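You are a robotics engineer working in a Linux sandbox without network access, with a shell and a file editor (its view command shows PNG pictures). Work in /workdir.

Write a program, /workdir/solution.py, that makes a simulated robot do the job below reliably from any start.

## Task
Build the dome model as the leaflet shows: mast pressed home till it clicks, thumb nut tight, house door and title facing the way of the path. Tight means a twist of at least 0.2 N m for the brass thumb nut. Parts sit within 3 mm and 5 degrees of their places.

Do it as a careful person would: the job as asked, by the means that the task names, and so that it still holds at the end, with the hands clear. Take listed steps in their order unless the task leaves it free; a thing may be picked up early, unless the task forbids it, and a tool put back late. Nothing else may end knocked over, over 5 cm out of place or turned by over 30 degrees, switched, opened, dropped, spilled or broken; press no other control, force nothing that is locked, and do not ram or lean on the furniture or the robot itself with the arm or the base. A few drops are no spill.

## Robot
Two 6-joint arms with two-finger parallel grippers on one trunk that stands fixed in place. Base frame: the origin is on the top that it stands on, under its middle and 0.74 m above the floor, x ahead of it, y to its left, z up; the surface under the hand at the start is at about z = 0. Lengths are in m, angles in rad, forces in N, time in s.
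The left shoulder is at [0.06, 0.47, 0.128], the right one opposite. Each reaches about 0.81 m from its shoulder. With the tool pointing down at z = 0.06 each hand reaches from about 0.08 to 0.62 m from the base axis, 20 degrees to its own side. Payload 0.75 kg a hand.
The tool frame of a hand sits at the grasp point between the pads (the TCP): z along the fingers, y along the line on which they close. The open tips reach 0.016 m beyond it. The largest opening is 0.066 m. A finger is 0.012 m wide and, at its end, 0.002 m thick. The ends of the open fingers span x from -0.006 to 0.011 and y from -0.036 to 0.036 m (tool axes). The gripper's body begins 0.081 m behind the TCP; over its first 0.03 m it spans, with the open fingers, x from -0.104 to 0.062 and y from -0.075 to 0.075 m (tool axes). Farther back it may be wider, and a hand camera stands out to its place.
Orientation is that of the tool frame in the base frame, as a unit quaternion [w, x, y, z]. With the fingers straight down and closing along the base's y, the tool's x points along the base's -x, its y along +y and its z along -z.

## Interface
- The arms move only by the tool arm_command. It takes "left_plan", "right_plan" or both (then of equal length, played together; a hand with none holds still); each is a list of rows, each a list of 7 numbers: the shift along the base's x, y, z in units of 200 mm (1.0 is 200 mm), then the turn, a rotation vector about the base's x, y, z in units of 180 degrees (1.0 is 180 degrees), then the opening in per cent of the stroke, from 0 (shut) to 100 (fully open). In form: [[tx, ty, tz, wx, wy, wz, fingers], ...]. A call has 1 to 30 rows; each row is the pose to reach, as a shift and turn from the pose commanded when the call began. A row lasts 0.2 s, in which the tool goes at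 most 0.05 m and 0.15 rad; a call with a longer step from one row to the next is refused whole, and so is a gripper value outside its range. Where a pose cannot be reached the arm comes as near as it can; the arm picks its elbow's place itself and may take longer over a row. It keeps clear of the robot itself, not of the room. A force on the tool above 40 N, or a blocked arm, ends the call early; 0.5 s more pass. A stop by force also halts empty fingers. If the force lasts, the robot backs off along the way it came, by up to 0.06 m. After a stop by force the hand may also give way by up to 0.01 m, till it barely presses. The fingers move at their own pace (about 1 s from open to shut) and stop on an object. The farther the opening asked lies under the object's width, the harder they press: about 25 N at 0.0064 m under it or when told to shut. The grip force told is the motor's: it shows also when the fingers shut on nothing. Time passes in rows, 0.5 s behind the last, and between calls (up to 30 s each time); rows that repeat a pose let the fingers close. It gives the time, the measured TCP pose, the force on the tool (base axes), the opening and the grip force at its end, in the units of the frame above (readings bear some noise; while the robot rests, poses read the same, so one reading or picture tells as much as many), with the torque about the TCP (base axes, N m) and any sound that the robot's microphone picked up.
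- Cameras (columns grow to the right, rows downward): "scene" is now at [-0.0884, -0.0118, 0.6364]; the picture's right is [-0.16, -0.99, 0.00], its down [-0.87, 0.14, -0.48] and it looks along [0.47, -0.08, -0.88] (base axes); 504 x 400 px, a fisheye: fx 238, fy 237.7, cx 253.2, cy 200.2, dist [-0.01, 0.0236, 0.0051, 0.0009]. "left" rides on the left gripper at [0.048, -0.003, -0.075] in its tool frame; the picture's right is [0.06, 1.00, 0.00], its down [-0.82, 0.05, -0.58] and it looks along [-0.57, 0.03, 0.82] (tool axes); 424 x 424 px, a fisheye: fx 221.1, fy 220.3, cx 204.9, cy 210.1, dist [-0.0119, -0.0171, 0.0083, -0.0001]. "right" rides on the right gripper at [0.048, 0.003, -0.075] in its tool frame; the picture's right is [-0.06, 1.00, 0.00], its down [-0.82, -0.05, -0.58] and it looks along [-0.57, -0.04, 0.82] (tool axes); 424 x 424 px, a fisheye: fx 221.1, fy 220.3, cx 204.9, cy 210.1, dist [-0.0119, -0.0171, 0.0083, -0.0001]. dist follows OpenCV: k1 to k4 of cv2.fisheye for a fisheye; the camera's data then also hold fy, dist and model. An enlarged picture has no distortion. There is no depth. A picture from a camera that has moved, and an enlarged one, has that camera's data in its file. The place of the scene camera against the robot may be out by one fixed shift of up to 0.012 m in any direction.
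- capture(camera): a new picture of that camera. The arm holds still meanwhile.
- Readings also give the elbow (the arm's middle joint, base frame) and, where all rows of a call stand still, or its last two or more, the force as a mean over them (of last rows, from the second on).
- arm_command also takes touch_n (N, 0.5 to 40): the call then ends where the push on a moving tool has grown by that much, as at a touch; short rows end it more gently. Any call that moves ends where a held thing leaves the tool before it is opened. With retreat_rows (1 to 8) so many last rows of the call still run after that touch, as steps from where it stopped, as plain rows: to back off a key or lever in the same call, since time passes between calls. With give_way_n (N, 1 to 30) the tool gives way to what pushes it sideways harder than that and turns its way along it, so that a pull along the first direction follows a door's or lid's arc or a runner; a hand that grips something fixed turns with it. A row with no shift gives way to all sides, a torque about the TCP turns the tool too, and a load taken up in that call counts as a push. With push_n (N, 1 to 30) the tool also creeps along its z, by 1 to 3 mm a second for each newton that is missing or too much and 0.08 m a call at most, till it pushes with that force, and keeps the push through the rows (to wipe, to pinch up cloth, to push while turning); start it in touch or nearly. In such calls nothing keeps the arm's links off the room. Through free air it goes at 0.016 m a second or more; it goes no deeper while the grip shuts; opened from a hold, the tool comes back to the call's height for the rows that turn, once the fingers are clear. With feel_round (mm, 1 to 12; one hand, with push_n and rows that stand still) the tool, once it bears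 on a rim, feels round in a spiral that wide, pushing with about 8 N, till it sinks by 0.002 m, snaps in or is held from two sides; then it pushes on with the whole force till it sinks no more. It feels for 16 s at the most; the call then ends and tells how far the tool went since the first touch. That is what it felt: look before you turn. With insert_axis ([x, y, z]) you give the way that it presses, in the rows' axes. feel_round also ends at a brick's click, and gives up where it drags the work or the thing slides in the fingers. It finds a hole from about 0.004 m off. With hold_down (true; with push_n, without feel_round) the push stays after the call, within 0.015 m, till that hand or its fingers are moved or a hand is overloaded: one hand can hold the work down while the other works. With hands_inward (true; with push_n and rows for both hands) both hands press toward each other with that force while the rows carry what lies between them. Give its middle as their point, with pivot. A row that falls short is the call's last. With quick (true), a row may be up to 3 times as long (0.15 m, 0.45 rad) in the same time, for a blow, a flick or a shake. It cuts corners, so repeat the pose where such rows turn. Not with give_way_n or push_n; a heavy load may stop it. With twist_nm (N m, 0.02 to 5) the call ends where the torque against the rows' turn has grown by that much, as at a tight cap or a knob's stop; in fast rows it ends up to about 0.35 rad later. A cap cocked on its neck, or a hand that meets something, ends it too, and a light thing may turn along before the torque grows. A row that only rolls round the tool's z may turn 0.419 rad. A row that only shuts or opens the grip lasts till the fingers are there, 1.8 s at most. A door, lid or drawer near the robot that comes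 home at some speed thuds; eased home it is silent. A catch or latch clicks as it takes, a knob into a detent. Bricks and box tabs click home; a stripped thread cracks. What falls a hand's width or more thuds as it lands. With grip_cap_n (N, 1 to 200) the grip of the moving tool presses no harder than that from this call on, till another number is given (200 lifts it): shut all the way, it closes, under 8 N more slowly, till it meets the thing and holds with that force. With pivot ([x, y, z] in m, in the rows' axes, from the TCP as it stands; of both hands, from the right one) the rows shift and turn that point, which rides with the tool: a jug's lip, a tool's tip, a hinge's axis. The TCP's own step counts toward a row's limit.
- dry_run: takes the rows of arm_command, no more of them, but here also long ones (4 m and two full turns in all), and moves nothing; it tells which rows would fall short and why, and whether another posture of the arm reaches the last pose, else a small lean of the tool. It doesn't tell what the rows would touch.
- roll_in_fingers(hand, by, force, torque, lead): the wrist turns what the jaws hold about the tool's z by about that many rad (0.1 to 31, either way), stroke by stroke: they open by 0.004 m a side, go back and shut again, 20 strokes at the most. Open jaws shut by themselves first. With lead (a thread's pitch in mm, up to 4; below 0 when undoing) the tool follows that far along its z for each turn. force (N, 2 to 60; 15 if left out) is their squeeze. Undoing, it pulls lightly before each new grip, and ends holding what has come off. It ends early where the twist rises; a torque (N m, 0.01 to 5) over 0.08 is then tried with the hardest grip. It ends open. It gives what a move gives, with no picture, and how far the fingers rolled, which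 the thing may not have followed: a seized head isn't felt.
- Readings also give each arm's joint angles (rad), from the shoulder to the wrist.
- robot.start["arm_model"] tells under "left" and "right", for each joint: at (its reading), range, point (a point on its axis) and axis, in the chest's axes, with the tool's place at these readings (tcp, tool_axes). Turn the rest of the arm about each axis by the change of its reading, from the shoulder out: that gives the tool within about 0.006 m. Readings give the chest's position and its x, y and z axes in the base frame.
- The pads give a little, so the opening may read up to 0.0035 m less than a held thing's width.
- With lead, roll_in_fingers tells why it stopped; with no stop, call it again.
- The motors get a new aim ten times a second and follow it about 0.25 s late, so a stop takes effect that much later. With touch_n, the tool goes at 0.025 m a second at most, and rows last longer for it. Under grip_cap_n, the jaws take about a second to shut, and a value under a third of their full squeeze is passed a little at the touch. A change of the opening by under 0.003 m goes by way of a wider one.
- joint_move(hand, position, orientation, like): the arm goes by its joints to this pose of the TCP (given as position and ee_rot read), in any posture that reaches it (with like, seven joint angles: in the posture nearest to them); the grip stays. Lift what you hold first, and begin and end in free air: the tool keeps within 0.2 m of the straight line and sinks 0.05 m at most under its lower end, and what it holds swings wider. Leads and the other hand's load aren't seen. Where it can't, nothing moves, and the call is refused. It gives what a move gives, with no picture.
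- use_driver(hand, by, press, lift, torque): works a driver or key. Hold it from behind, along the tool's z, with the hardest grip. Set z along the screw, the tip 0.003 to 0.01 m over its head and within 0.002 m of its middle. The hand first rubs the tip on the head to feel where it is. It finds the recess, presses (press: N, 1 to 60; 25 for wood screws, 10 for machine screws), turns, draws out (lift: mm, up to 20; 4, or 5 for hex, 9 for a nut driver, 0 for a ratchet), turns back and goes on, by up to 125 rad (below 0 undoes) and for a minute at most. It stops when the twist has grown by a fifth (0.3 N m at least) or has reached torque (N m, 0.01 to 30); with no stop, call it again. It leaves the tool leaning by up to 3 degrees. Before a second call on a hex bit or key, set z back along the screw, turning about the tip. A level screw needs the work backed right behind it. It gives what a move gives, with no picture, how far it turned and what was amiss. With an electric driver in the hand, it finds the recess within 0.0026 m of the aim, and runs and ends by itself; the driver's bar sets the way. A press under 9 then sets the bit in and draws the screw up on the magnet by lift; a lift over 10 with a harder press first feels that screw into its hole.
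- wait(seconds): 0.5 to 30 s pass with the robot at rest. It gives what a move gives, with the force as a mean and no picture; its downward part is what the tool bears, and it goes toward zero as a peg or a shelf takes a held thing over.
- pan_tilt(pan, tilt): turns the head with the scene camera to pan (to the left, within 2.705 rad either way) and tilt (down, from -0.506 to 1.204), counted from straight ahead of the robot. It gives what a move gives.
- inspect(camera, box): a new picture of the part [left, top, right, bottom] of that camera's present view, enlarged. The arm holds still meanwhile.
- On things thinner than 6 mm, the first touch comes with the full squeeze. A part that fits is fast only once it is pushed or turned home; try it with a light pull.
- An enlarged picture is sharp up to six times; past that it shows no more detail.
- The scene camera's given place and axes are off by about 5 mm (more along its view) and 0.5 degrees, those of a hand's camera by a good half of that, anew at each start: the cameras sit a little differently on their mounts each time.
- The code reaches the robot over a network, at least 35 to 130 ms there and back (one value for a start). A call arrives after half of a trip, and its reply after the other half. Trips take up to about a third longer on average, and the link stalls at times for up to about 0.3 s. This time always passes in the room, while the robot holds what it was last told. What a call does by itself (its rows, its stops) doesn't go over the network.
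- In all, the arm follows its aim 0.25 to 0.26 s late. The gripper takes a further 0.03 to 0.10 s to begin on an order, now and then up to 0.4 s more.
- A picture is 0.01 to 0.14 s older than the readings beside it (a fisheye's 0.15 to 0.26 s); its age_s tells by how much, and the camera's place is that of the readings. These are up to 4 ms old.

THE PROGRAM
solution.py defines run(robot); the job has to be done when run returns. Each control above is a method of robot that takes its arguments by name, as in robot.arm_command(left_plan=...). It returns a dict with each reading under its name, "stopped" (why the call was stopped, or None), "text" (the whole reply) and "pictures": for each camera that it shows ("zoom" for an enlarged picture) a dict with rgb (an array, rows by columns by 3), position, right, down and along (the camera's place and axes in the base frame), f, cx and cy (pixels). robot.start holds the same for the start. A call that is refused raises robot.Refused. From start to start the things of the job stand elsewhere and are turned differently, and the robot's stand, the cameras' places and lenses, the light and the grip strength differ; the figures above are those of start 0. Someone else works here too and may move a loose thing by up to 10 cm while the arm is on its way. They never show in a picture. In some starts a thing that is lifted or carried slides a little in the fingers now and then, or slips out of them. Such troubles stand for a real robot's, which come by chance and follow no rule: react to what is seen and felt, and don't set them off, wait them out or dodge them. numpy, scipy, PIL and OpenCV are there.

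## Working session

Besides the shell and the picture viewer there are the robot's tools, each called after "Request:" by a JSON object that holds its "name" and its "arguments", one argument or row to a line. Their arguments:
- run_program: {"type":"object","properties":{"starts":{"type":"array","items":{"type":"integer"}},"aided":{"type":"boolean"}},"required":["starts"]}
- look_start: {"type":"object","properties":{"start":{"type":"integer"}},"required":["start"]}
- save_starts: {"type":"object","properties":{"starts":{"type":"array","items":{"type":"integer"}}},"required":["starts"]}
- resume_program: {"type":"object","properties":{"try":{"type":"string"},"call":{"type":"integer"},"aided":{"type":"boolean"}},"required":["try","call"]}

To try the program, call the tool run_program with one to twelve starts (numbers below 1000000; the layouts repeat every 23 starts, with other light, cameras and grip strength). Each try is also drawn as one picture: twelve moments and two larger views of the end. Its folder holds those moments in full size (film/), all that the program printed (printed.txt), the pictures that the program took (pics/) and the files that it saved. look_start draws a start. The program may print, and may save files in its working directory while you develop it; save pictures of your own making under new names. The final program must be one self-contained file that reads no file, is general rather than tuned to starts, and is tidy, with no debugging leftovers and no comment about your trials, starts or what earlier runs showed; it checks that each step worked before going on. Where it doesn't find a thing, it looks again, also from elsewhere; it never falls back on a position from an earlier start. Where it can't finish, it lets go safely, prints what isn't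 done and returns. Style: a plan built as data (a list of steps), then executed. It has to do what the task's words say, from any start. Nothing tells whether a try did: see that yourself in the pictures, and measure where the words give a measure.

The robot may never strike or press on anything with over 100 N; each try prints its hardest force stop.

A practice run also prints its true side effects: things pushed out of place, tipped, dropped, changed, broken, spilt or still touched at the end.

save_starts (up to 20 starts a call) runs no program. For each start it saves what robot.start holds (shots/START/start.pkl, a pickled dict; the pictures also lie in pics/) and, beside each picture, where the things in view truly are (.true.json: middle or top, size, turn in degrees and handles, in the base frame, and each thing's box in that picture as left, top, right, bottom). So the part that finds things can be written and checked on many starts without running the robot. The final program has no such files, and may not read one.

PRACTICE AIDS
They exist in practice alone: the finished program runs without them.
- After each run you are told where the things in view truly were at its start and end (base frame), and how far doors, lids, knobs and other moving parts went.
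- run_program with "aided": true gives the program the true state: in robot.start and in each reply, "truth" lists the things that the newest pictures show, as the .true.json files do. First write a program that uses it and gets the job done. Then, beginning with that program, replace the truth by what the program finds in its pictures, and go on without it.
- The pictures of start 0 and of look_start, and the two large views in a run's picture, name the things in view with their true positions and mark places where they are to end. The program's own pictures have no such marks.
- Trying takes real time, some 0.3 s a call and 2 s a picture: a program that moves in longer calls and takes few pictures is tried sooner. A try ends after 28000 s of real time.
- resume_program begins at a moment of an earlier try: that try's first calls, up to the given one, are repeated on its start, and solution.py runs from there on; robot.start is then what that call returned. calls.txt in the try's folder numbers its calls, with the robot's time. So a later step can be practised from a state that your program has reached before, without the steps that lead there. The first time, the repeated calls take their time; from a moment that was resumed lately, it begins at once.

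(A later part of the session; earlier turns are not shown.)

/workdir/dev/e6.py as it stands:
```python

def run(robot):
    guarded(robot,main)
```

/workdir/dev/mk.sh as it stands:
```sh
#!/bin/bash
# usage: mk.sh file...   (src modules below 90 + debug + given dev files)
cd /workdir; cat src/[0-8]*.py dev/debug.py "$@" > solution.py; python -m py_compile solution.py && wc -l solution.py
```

```bash
cd /workdir && cat src/60_plan.py src/45_arm.py
```

```text
# ---------------------------------------------------------------- choosing grasps and ways

Grasp = collections.namedtuple("Grasp", "T width stand_off cost")
Place = collections.namedtuple("Place", "base T")

TIP_CLOUD = FINGERS[1].cloud(4 * MM)[FINGERS[1].cloud(4 * MM)[:, 2] > -35 * MM]
KNUCKLE_CLOUD = FINGERS[1].cloud(9 * MM)[FINGERS[1].cloud(9 * MM)[:, 2] <= -35 * MM]
JOINT_RANGE = np.array([(-2.6, 2.6), (-1.7, 1.12), (0.6, 2.95), (-2.2, 2.2), (0.3, 2.07), (-2.9, 2.9)])
JOINT_EASE = np.array([(-2.0, 2.0), (-1.5, 0.95), (0.85, 2.7), (-1.2, 1.2), (0.6, 1.95), (-2.6, 2.6)])
PALM_CORNERS = PALM.points[PALM.points[:, 2] > -0.15]
TOUCHING, SPARE, ROOMY = 1.5 * MM, 8 * MM, 25 * MM


def spare_for(width):
    """The opening with which the fingers come to a thing of this width."""
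    return min(STROKE, 1.15 * width + 14 * MM)


def hand_clouds(gap):
    """Points on the fingertips and on the rest of a hand, in the tool's axes."""
    tips, knuckles = (np.vstack([(points + (0, gap / 2, 0)) * (1, side, 1) for side in (1, -1)])
                      for points in (TIP_CLOUD, KNUCKLE_CLOUD))
    return tips, np.vstack([knuckles, PALM.cloud(14 * MM)])


def limb_cloud(arm, q):
    """Points on the forearm and the upper half of the upper arm."""
    joints = arm.link.frames(q + arm.errors[3:9])[1] + arm.errors[:3]
    ends = ((joints[1] + joints[2]) / 2, joints[2]), (joints[2], joints[4])
    return np.vstack([np.linspace(a, b, 12) + side for a, b in ends for side in ball(0, 0.035)])


def strain(arm, poses):
    """How awkward each of these poses is for the arm; infinite where it is out of reach."""
    q = arm.angles_for(poses)
    wrist = poses[..., :3, :3] @ arm.link.wrist + poses[..., :3, 3] - arm.link.shoulder
    fine = ((q > JOINT_RANGE[:, 0]) & (q < JOINT_RANGE[:, 1])).all(-1) & (np.linalg.norm(wrist[..., :2], axis=-1) > 0.11)
    beyond = (q - np.clip(q, *JOINT_EASE.T)) / np.abs(JOINT_RANGE - JOINT_EASE).min(1)
    out, post = (poses[..., :3, 3] - arm.link.shoulder)[..., :2], -arm.link.shoulder[:2]
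    round_post = np.maximum(0, 1 - np.abs(unit(out) @ (post[1], -post[0])) / 0.14) * ((out - post) @ post > 0)
    return np.where(fine, (beyond ** 2).sum(-1) + 0.02 * q[..., 5] ** 2 + 8 * round_post ** 2, np.inf)


def body_cost(arm, hand, grasp, rise):
    """The cost of a pose near the robot's post or the arm's own foot, where the robot keeps its distance."""
    poses = [shift(z=rise) @ hand, hand @ shift(z=-grasp.stand_off), hand]
    points = np.vstack([apply(T, np.vstack(hand_clouds(STROKE))) for T in poses])
    for centre, wary in ((arm.link.shoulder, 0.16), (np.zeros(3), 0.09)):
        if np.linalg.norm((points - centre)[:, :2], axis=1).min() < wary:
            inward = unit((centre - hand[:3, 3]) * (1, 1, 0))
            barred = arm.barred(poses + [shift(*inward * step * MM) @ hand for step in (6, 12, 18)])
            return np.inf if any(barred[:-2]) else barred[-2] + 0.5 * barred[-1]
    return 0.0


@functools.cache
def grasps_of(kind):
    """The tool's poses on a part, but for those that its likenesses add."""
    grasps, room, tips = [], Room([kind.shape.cloud(2 * MM)], floor=False), np.array([(-2, 0, 16), (8, 0, 16)]) * MM
    for rank, (point, axis, width) in enumerate(kind.pinches):
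        straight = unit(cross(axis, cross(axis, UP)))
        for angle in (0, *(side * a for a in (10, 20, 30, 45, 60, 75, 90, 110, 135) for side in (1, -1))):
            z = rot(axis * angle * DEG) @ straight
            for y in (axis, -axis):
                T = pose(np.c_[cross(y, z), y, z], point) @ shift(*-PAD * (kind is not NUT, 1, 1))
                for rest in kind.rests:
                    down = -(rest @ T)[2, 2]
                    if down > 0.45 and abs((rest @ T)[2, 1]) < 0.2:
                        T = T @ shift(z=min(0, apply(rest @ T, tips)[:, 2].min() - 1.3 * MM) / down)
                if all(room.round_hand(T @ shift(z=-back), spare_for(width)) > 2 * MM for back in (0, 0.015, 0.03)):
                    grasps.append(Grasp(T, width, kind.stand_off, 0.25 * rank + 0.4 * (kind is RIB and T[0, 0] < 0)))
    return grasps


class Room:
    """Things to keep clear of, as points on their surfaces; the bulk of a hand needs spare room beyond its fingertips'."""

    def __init__(self, clouds, floor=True):
        self.tree = cKDTree(np.vstack(clouds), balanced_tree=False, compact_nodes=False)
        self.floor, self.spare = floor, SPARE

    def round(self, points, most=ROOMY):
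        """How near these points come to anything, up to most."""
        nearest = min(most, self.tree.query(points, distance_upper_bound=most)[0].min())
        return min(nearest, points[:, 2].min() + TOUCHING) if self.floor else nearest

    def round_hand(self, T, gap, most=10 * MM):
        tips, bulk = hand_clouds(gap)
        return min(self.round(apply(T, tips), most), self.round(apply(T, bulk), most + self.spare) - self.spare)

    def round_arm(self, arm, q, gap, most=10 * MM):
        limbs = self.round(limb_cloud(arm, q), most + 15 * MM) - 15 * MM
        return min(limbs, self.round_hand(arm.pose_at(q), gap, most))

    def round_load(self, arm, q):
        """The room round the arm at these joint angles and round what it holds."""
        if not arm.held:
            return self.round_arm(arm, q, max(arm.gap, arm.opening), ROOMY)
        load = apply(arm.pose_at(q) @ arm.held.T, arm.held.shape.cloud(5 * MM))
        return min(self.round_arm(arm, q, arm.gap, ROOMY), self.round(load))


def room_of(rig, without, arms=()):
    """The known things, the low clutter in line with the leaflet, the robot's stand and these arms."""
    clouds = [apply(thing.world, thing.shape.cloud()) for thing in rig.known() if thing not in without]
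    clouds.append(rig.stand.shape.cloud(8 * MM))
    for leaflet in (thing for thing in rig.known() if thing.kind is LEAFLET):
        clouds.append(apply(leaflet.world, np.mgrid[0.06:0.2:0.01, -0.55:0.55:0.01, 0.04:0.041].reshape(3, -1).T))
    if not all(thing.known for thing in rig.things if thing.kind in STANDS):
        clouds.append(np.mgrid[0.1:0.7:0.01, -0.6:0.6:0.01, 0.15:0.151].reshape(3, -1).T)
    for arm in arms:
        clouds += [apply(arm.hand.T, np.vstack(hand_clouds(arm.gap))), limb_cloud(arm, arm.q)]
    return Room(clouds)


def way_to(rig, arm, goal):
    """Joint angles through which the arm and its load get to the goal with room to spare."""
    room, end, rng = room_of(rig, [arm.held], [rig.other(arm)]), arm.angles_for(goal), np.random.default_rng(0)
    if np.isnan(end).any():
        raise Trouble(f"the {arm.side} arm cannot reach")
    ends = [(arm.pose_at(q)[:3, 3], 0.75 * room.round_load(arm, q) - MM) for q in (arm.q, end)]
    low, high = np.minimum.reduce([arm.q, end, JOINT_EASE[:, 0]]), np.maximum.reduce([arm.q, end, JOINT_EASE[:, 1]])

    def is_clear(q):
        at = arm.pose_at(q)[:3, 3]
        return room.round_load(arm, q) >= min(0.95 * ROOMY, *(least + 0.2 * norm(at - place) for place, least in ends))

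    back = np.array([0, -1, 0, 0, 1, 0])
    for attempt in range(400):
        if attempt < 36:
            lifts = 0.1 * np.array(sorted(itertools.product(range(6), repeat=2), key=sum)[attempt])
            vias = [q + lift * back for q, lift in zip((arm.q, end), lifts) if lift]
        else:
            vias = [q + rng.uniform(0, 0.6) * back + rng.normal(size=6) * attempt / 800 for q in (arm.q, end)]
        corners = [arm.q, *(np.clip(q, low, high) for q in vias), end]
        checks = arm.sweep(corners, 0.015, 0.08)
        if all(is_clear(checks[i]) for i in rng.permutation(len(checks))):
            return arm.sweep(corners)
    raise Trouble(f"no clear way for the {arm.side} arm")


class NoRoute(Trouble):
    """No chain of grasps takes a part to its seat."""


def world_of(place):
    return place.T if place.base is None else place.base.world @ place.T


class Route:
    """The cheapest way of taking a part to its seat; where no one grasp will do, it is set down in between.

    sockets are other places in which the part may stand for a while; shunned lists poses at which an arm has failed.
    """

    def __init__(self, rig, part, seat, sockets=(), shunned=(), spare=SPARE):
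        self.rig, self.part, self.shunned, self.room = rig, part, shunned, room_of(rig, [part])
        self.likes, self.room.spare = np.array(part.kind.likes), spare
        self.places, self.sockets = [Place(part.parent, part.T), seat], list(sockets)

    def rise(self, place):
        """How far the part has to go up from this place to be free of everything."""
        points, heights = apply(world_of(place), self.part.shape.cloud(5 * MM)), np.arange(0.03, 0.16, 0.01)
        return next((z for z in heights if self.room.round(points + z * UP) > 0.7 * ROOMY), heights[-1])

    def table_places(self, rests):
        """Free places on the table between the arms, for these ways of resting."""
        kind, spots = self.part.kind, []
        grid = np.mgrid[0.06:0.52:0.02, -0.3:0.31:0.02, 0.015:0.016].reshape(3, -1).T
        free = self.room.tree.query(grid)[0] - kind.radius
        far = np.max([np.linalg.norm(grid - arm.link.shoulder, axis=1) for arm in self.rig.arms], axis=0)
        for i in np.argsort(far - 3 * np.minimum(free, 0.04)):
            if free[i] > 0.012 and len(spots) < 10 and all(norm(grid[i] - spot) > 0.07 for spot in spots):
                spots.append(grid[i])
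        return [Place(None, shift(*spot[:2]) @ turn_z(yaw) @ rest)
                for rest in rests for spot in spots for yaw in kind.yaws(rest, 30)]

    def reach_costs(self, place, holds):
        """For each hold and likeness, the cost of the hand's pose at this place, as far as the arm alone goes."""
        rise, costs = self.rise(place) if place.base else 0.04, []
        for arm, group in itertools.groupby(holds, key=lambda hold: hold[0]):
            hands = world_of(place) @ self.likes @ np.array([grasp.T for _, grasp in group])[:, None]
            fine = (hands[..., 2, 2] < 0) & ((hands[..., 2, :3] @ PALM_CORNERS.T).min(-1) + hands[..., 2, 3] > 0.012)
            if self.part.kind is NUT and place.base:
                fine &= hands[..., 2, 2] < -0.995
            for T in (T for other, T in self.shunned if other is arm):
                fine &= np.abs((hands - T)[..., :3, :] * (1, 1, 1, 20)).max((-1, -2)) > 0.3
            cost, hands = np.full(fine.shape, np.inf), hands[fine]
            cost[fine] = strain(arm, np.array([hands, hands @ shift(z=-self.part.kind.stand_off), shift(z=rise) @ hands])).max(0)
            cost[fine] += (np.arccos(np.minimum(-hands[:, 2, 2], 1)) / (55 * DEG)) ** 2
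            costs.append(cost)
        return np.concatenate(costs), rise

    def room_cost(self, arm, hand, grasp, rise):
        """The cost of what is near as the open hand comes to this pose and goes straight up from it."""
        gap = spare_for(grasp.width)
        least = self.room.round_arm(arm, arm.angles_for(hand), gap)
        for T in [hand @ shift(z=-grasp.stand_off * k / 3) for k in (1, 2, 3)] + [shift(z=z) @ hand for z in (0.015, rise / 2, rise)]:
            least = min(least, self.room.round_hand(T, gap))
            if least < TOUCHING:
                return np.inf
        return 1.5 * (1 - least / (10 * MM)) ** 2

    def search(self, places, holds, held):
        """The cost of the best route, and its steps as indices of place, hold and likeness.

        The slow checks are made only on the steps of the route that leads so far.
        """
        costs, rises = zip(*(self.reach_costs(place, holds) for place in places))
        costs, checks = np.array(costs), collections.defaultdict(lambda: [body_cost, self.room_cost])
        if held:
            costs[0], costs[0, -1, 0], checks[0, len(holds) - 1, 0] = np.inf, 0, []
        tolls = np.array([0, 0] + [2 + (place.base is None) for place in places[2:]])
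        own, best = np.array([grasp.cost for _, grasp in holds]), costs.min(2)
        while True:
            total, steps = cheapest(best, own, tolls)
            steps = [(p, h, int(costs[p, h].argmin())) for p, h in steps]
            due = max((len(checks[step]) for step in steps), default=0)
            if not due:
                return total, steps
            for p, h, k in (step for step in steps if len(checks[step]) == due):
                arm, grasp = holds[h]
                costs[p, h, k] += checks[p, h, k].pop()(arm, world_of(places[p]) @ self.likes[k] @ grasp.T, grasp, rises[p])
                best[p, h] = costs[p, h].min()

    def best(self):
        """The cost of the best route, and for each of its stops the place, the arm, its grasp and the likeness."""
        holder = self.rig.holder_of(self.part)
        holds = [(arm, grasp) for arm in self.rig.arms for grasp in grasps_of(self.part.kind)]
        if holder:
            holds.append((holder, holder.grasp._replace(T=inv(self.part.T), cost=0)))
        places, rests = self.places, self.part.kind.rests
        total, steps = self.search(places, holds, holder)
        for too_dear, sockets, ways in ((4, self.sockets, rests[:1]), (9, [], rests[1:])):
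            if total > too_dear:
                places = places + sockets + self.table_places(ways)
                total, steps = self.search(places, holds, holder)
        trace("plan", self.part.name, round(total, 2), [(p, holds[h][0].side[0], h, round(angle_between((world_of(places[p]) @ self.likes[k] @ holds[h][1].T)[:3, 2], -UP) / DEG)) for p, h, k in steps])
        return total, [(places[p], *holds[h], self.likes[k]) for p, h, k in steps]

    def next_leg(self):
        """The arm and its grasp, the place that it should bring the part to, and the part's likeness there."""
        stops = self.best()[1]
        if not stops:
            raise NoRoute(f"no grasp takes the {self.part.name} to its place")
        (_, arm, grasp, first), (place, _, _, second) = stops[:2]
        return arm, grasp._replace(T=first @ grasp.T), place, second @ inv(first)


def hold_for_sliding(rig, stand, by):
    """The cost, the arm and the grasp for sliding a stand by so much, with the pull in line with its middle."""
    load = [thing for thing in rig.known() if stand.bears(thing.middle)]
    room, outline = room_of(rig, load), apply(stand.world, stand.shape.cloud(5 * MM))
    if any(room.round(outline + share * by + 3 * MM * UP) < 3 * MM for share in (0.5, 1)):
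        return np.inf, None, None
    grasps = [grasp._replace(cost=0) for grasp in grasps_of(stand.kind)
              if abs(cross(apply(stand.world @ grasp.T, PAD) - stand.middle, unit(by))[2]) < 20 * MM]
    holds = [(arm, grasp) for arm in rig.arms if not arm.held for grasp in grasps]
    route = Route(rig, stand, Place(None, shift(*by) @ stand.world))
    total, steps = route.search(route.places, holds, None) if holds else (np.inf, [])
    return (total, *holds[steps[0][1]]) if steps else (np.inf, None, None)


def cheapest(costs, own, tolls):
    """The cheapest chain of holds from place 0 to place 1: its cost and its pairs of place and hold.

    costs has a row for each place and a column for each hold; own is each hold's cost and tolls each place's.
    """
    reach, trail, totals = np.where(np.arange(len(costs)) == 0, 0, np.inf), [], []
    for _ in range(3):
        taking = reach[:, None] + costs
        leaving = taking.min(0) + own + costs
        reach = leaving.min(1) + tolls
        trail.append((taking.argmin(0), leaving.argmin(1)))
        totals.append(reach[1])
    steps, place = [], 1
    for taken_at, left_by in trail[int(np.argmin(totals))::-1] if min(totals) < np.inf else ():
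        hold = int(left_by[place])
        steps[:0] = [(int(taken_at[hold]), hold), (place, hold)]
        place = steps[0][0]
    return min(totals), steps


STROKE = 66 * MM
PAD = np.array([2.8, 0, 11]) * MM
FINGERS, PALM = {side: Shape(finger_faces(side)) for side in (1, -1)}, Shape(palm_faces())
ROW_UNITS = np.array([0.2, 0.2, 0.2, np.pi, np.pi, np.pi])
PLAY = spread(0.8, 0.5, 0.3, 0.15)
SLACK = np.array([0, 16, 15, 0, 6, 0]) * 1e-3
RUN_UP = (0, 0.25, 0.5, 0.7, 0.84, 0.94, 1)


class Trouble(Exception):
    """A step went wrong in a way that looking again and trying afresh may mend."""


class Camera:
    def __init__(self, rig, name, hand=None):
        picture = rig.robot.start["pictures"][name]
        self.rig, self.name, self.eye = rig, name, Body(name + " camera", T=camera_reading(picture))
        if hand:
            self.eye.T, self.eye.parent = inv(tool_reading(rig.robot.start, name)) @ self.eye.T, hand
        self.lens = View(picture, self.eye)

    def whole(self):
        return View(self.rig.call("capture", camera=self.name)["pictures"][self.name], self.eye)

    def close_up(self, points):
        """An enlarged picture of these points, or None if they are out of view."""
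        pixels, size = self.lens.pixels(points), self.lens.size
        middle = (pixels.min(0) + pixels.max(0)) / 2
        if not self.lens.inside(middle, 10):
            return None
        half = np.clip(np.ptp(pixels, axis=0).max() / 2, size[0] / 12, 130)
        middle = np.clip(middle, half, size - half)
        box = [int(x) for x in (*(middle - half), *(middle + half))]
        return View(self.rig.call("inspect", camera=self.name, box=box)["pictures"]["zoom"], self.eye)


class Arm:
    """One arm: where its hand truly is, and how to bring it to a pose in spite of soft, sticky joints.

    The true pose differs from the reading by a shift of the base, an offset in each joint and some play in the
    hand. These fifteen errors are learnt from the pictures.
    """

    def __init__(self, rig, side):
        start = rig.robot.start
        self.rig, self.side = rig, side
        self.link = Linkage(start["arm_model"][side], np.array(start["chest position"]))
        self.hand = Body(side + " hand", PALM)
        self.fingers = {s: Body("finger", shape, parent=self.hand) for s, shape in FINGERS.items()}
        self.camera = Camera(rig, side, self.hand)
        self.errors = np.zeros(15)
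        self.cov = block_diag(np.diag([10, 10, 3]) ** 2 * MM ** 2, np.diag([1.5, 1, 1, 3, 2, 3]) ** 2 * DEG ** 2, PLAY)
        self.opening, self.held, self.grasp = STROKE, None, None
        self.aimed, self.adrift = tool_reading(start, side), True
        self.read(start)

    def read(self, reply):
        """Takes the readings; the tool's position is told more finely than the joints, so it refines them."""
        q = np.array(reply[self.side + "_joint angles"])[JOINTS]
        T, J = self.link.jacobian(q)
        miss = reply[self.side + "_position"] - T[:3, 3]
        self.q = q + J[:3].T @ np.linalg.solve(J[:3] @ J[:3].T + 0.01 * np.eye(3), miss)
        self.gap = reply[self.side + "_finger_gap"]
        self.hand.T = self.pose_at(self.q)
        for side, finger in self.fingers.items():
            finger.T = shift(0, side * self.gap / 2)

    def pose_at(self, q):
        return shift(*self.errors[:3]) @ self.link.forward(q + self.errors[3:9]) @ nudge(self.errors[9:])

    def angles_for(self, T):
        """The joint readings at which the hand is truly at this pose, or at each of these."""
        return self.link.inverse(shift(*-self.errors[:3]) @ T @ inv(nudge(self.errors[9:]))) - self.errors[3:9]

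    def _slopes(self):
        T, J = self.link.jacobian(self.q + self.errors[3:9])
        return np.c_[block_diag(T[:3, :3].T, T[:3, :3].T) @ np.c_[np.eye(6, 3), J], np.eye(6)]

    def doubt(self):
        slopes = self._slopes()
        return slopes @ self.cov @ slopes.T

    def learn(self, left):
        """Takes in the hand's pose as a fit has set it; left is the covariance that the fit leaves."""
        seen, before = self.hand.T, self.doubt()
        gain = self.cov @ self._slopes().T @ np.linalg.inv(before)
        self.errors += gain @ six_of(inv(self.pose_at(self.q)) @ seen)
        self.errors[9:] = six_of(nudge(self.errors[9:]) @ inv(self.pose_at(self.q)) @ seen)
        self.cov -= gain @ (before - left) @ gain.T
        self.cov[9:, 9:] += 0.3 * PLAY

    def forget_play(self):
        self.errors[9:] = 0
        self.cov = block_diag(self.cov[:9, :9] + np.diag([0.3 * MM] * 3 + [0.05 * DEG] * 6) ** 2, PLAY)
        self.hand.T = self.pose_at(self.q)

    def rows(self, shifts):
        return {self.side + "_plan": [[*(six / ROW_UNITS).tolist(), 100 * self.opening / STROKE] for six in shifts]}

    def send(self, shifts, strict=True):
        """One call with a row for each of these shifts and turns, which count from the present aim."""
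        reply = self.rig.call("arm_command", **self.rows(shifts))
        short = "out of reach" in reply["text"]
        self.aimed, self.adrift = moved_by(self.aimed, shifts[-1]), self.adrift or short or bool(reply["stopped"])
        if reply["stopped"] or short and strict:
            raise Trouble(f"the {self.side} arm was stopped: {reply['stopped'] or 'out of reach'}")
        return reply

    def barred(self, poses):
        """Asks the robot which of these poses it would refuse, coming to them in turn from well in front."""
        ends = self.angles_for(np.array(poses))
        corners, shifts = [self.q, np.r_[ends[0, 0], 0.2, 1.2, 0, 1.6, ends[0, 5]], ends[0]], [np.zeros(6)]
        for q in [*np.linspace(*corners[:2], 9)[1:], *np.linspace(*corners[1:], 5)[1:-1], *ends]:
            six = gap_between(self.aimed, self.link.forward(q))
            turns = [six[3:] + 2 * np.pi * k * unit(six[3:]) for k in (-1, 0, 1)]
            shifts.append(np.r_[six[:3], min(turns, key=lambda turn: norm(turn - shifts[-1][3:]))])
        short = re.search(r"fall short: row ([\d, ]+)", self.rig.call("dry_run", **self.rows(shifts[1:]))["text"])
        short = [int(row) for row in short[1].split(",")] if short else []
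        return [row in short for row in range(len(shifts) - len(poses), len(shifts))]

    def anchor(self):
        """Sends the arm to where it is, so that its aim is known."""
        self.aimed, self.adrift = self.link.forward(self.q), False
        x, y, z, w = Rotation.from_matrix(self.aimed[:3, :3]).as_quat().tolist()
        self.rig.call("joint_move", hand=self.side, position=self.aimed[:3, 3].tolist(), orientation=[w, x, y, z],
                      like=np.insert(self.q, 2, 0).tolist())

    @property
    def spin(self):
        """The last joint's angle, counted the way that a nut is tightened."""
        return self.q[5] * (self.link.axes[5] @ self.link.tool[:3, 2])

    def roll(self, angle, sink=0.0):
        """Turns the last joint alone, while the hand sinks by so much; returns the twist that it reads at the end."""
        calls = int(abs(angle) / 3) + 1
        for _ in range(calls):
            shares = np.linspace(0, 1 / calls, int(abs(angle) / calls / 0.4) + 2)[1:, None]
            rows = shares * np.r_[self.aim(-sink * UP)[:3], angle * self.aimed[:3, 2]]
            reply = self.send([*rows, *rows[-1:].repeat(4, 0)])
        return float(reply[self.side + "_moment"][2])

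    def follow(self, path, rest=0):
        """Moves through these joint angles, then rests for some rows; each leg makes up for what the last missed."""
        poses = [self.link.forward(q) for q in [self.q, *path]]
        cuts = sorted({0, len(path), *range(len(path) - 3, 3, -10)})
        for first, last in zip(cuts, cuts[1:]):
            leg = poses[max(first, 1):last + 1] + poses[-1:] * rest * (last == len(path))
            self.send([gap_between(self.link.forward(self.q), T) for T in leg], strict=False)
            miss = gap_between(self.link.forward(self.q), poses[last])
            trace("   leg", miss / U)
            if norm(miss[:3]) > 0.045 or norm(miss[3:]) > 0.14:
                raise Trouble(f"the {self.side} arm fell short")

    def sweep(self, corners, stride=0.035, turn=0.12):
        """Joint angles along straight lines through these, near enough to each other to be rows."""
        path = []
        for q0, q1 in zip(corners, corners[1:]):
            poses = [self.link.forward(q) for q in np.linspace(q0, q1, 7)]
            gaps = 6 * np.linalg.norm([gap_between(a, b).reshape(2, 3) for a, b in zip(poses, poses[1:])], axis=2)
            path += list(np.linspace(q0, q1, int((gaps / (stride, turn)).max()) + 2)[1:])
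        return path

    def move(self, goal, stride=0.012, rest=0):
        """Goes to the pose along a straight line."""
        gap = gap_between(self.hand.T, goal)
        count = int(max(norm(gap[:3]) / stride, norm(gap[3:]) / 0.06)) + 1
        path = self.angles_for(np.array([moved_by(self.hand.T, gap * (i + 1) / count) for i in range(count)]))
        if not (path[:, 2].min() > 0.29 and np.abs(np.diff([self.q, *path], axis=0)).max() < 0.6):
            raise Trouble(f"the {self.side} arm cannot reach along a straight line")
        self.follow(path, rest)

    def rates(self, by, turn=(0, 0, 0)):
        """The changes of the joints for a small true shift and turn of the hand."""
        J = self.link.jacobian(self.q + self.errors[3:9])[1]
        return J.T @ np.linalg.solve(J @ J.T + 2e-5 * np.eye(6), np.r_[by, turn])

    def aim(self, by, turn=(0, 0, 0)):
        """The row for a small true shift and turn; the joints follow a row with no turn in it most evenly."""
        return self.link.jacobian(self.q)[1] @ self.rates(by, turn) * np.repeat([1, norm(turn) > 0], 3)

    def slide(self, by):
        count = int(norm(by) / 0.006) + 1
        self.send(np.linspace(0, self.aim(by), count + 1)[1:])

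    def withdraw(self, by, came):
        """Moves by so much after it came in that direction; first the joints that reverse take up their slack."""
        slack = self.link.jacobian(self.q)[1] @ (SLACK * (np.sign(self.rates(by)) - np.sign(self.rates(came))) / 2)
        self.send(slack + np.linspace(0, 1, int(norm(by) / 0.006) + 3)[:, None] ** 1.5 * self.aim(by))

    def misses(self, goal, points, way):
        """From these points of the hand to where the goal puts them: how far along the way, and each one's rest."""
        misses = apply(goal, points) - apply(self.hand.T, points)
        return misses.mean(0) @ way, misses - np.outer(misses @ way, way)

    def line_up(self, goal, points, way, within, turn_within=1.2 * DEG):
        """Brings these points of the hand onto their lines along the way, at about the goal.

        Friction holds each joint back by the same amount whenever it comes from the same side. So the hand takes
        the same short run-up again and again, each time aimed by what it missed before.
        """
        travel = self.rates(way * 20 * MM)[:3]
        travel = np.where(travel < -2e-3, -1, 1) * np.maximum(np.abs(travel), (0.022, 0, 0.028))
        _, joints, axes = self.link.frames(self.q)
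        run_up = np.r_[travel @ np.cross(axes[:3], joints[4] - joints[:3]), 0, 0, 0]
        for attempt in range(9):
            (ahead, aside), turn = self.misses(goal, points, way), gap_between(self.hand.T, goal)[3:]
            ease, worst = 1 + max(0, attempt - 2) / 5, np.linalg.norm(aside, axis=1).max()
            askew = norm(turn) > turn_within * ease or np.linalg.norm(aside - aside.mean(0), axis=1).max() > 0.7 * within * ease
            trace("   line", round(ahead / MM, 1), aside.ravel() / MM, turn / DEG, "T" * bool(askew))
            if attempt and worst < within * ease and not askew:
                return
            turn *= askew and (attempt > 0 or norm(turn) > 2 * DEG)
            by = aside.mean(0) + (ahead - 3 * MM * (attempt == 0)) * way - cross(turn, self.hand.T[:3, :3] @ np.mean(points, 0))
            top = self.aim(by, turn) - run_up
            self.send([*np.linspace(0, top, int(norm(top[:3]) / 0.01) + 2)[1:], *(top + share * run_up for share in RUN_UP)])

    def creep(self, goal, points, way, beyond=0.0):
        """Goes along the way in small steps to the goal, or so far beyond, unless it is held up; returns what lacks."""
        (ahead, aside), lead = self.misses(goal, points, way), 0.0
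        while lead < 4.5 * MM and ahead + beyond > 0.8 * MM:
            step = min(3 * MM, ahead + beyond)
            self.slide(step * way + np.clip(0.5 * aside.mean(0), -0.12 * step, 0.12 * step))
            before, (ahead, aside) = ahead, self.misses(goal, points, way)
            lead = max(0.0, 0.8 * lead + max(step, 1.5 * MM) - (before - ahead))
            trace("   creep", round(ahead / MM, 1), aside.ravel() / MM, round(lead / MM, 1), self.rig.robot.last[self.side + "_wrist_force"])
        return ahead

    def grip(self, part, grasp):
        self.open_to(0)
        self.grasp = grasp
        trace("shut", part.name, round(self.gap / MM, 1), [0])
        if self.has_lost_hold() or self.gap > grasp.width + 2.5 * MM:
            raise Trouble(f"the fingers have missed the {part.name}")

    def has_lost_hold(self):
        return self.gap < max(MM, 0.9 * self.grasp.width - 4 * MM)

    def open_to(self, gap):
        self.opening = float(np.clip(gap, 0, STROKE))
        self.send([np.zeros(6)] * 3)
```

```bash
cd /workdir && dev/mk.sh dev/e6.py && rm -rf dev/src_031 && cp -r src dev/src_031
```

```text
2339 solution.py
```

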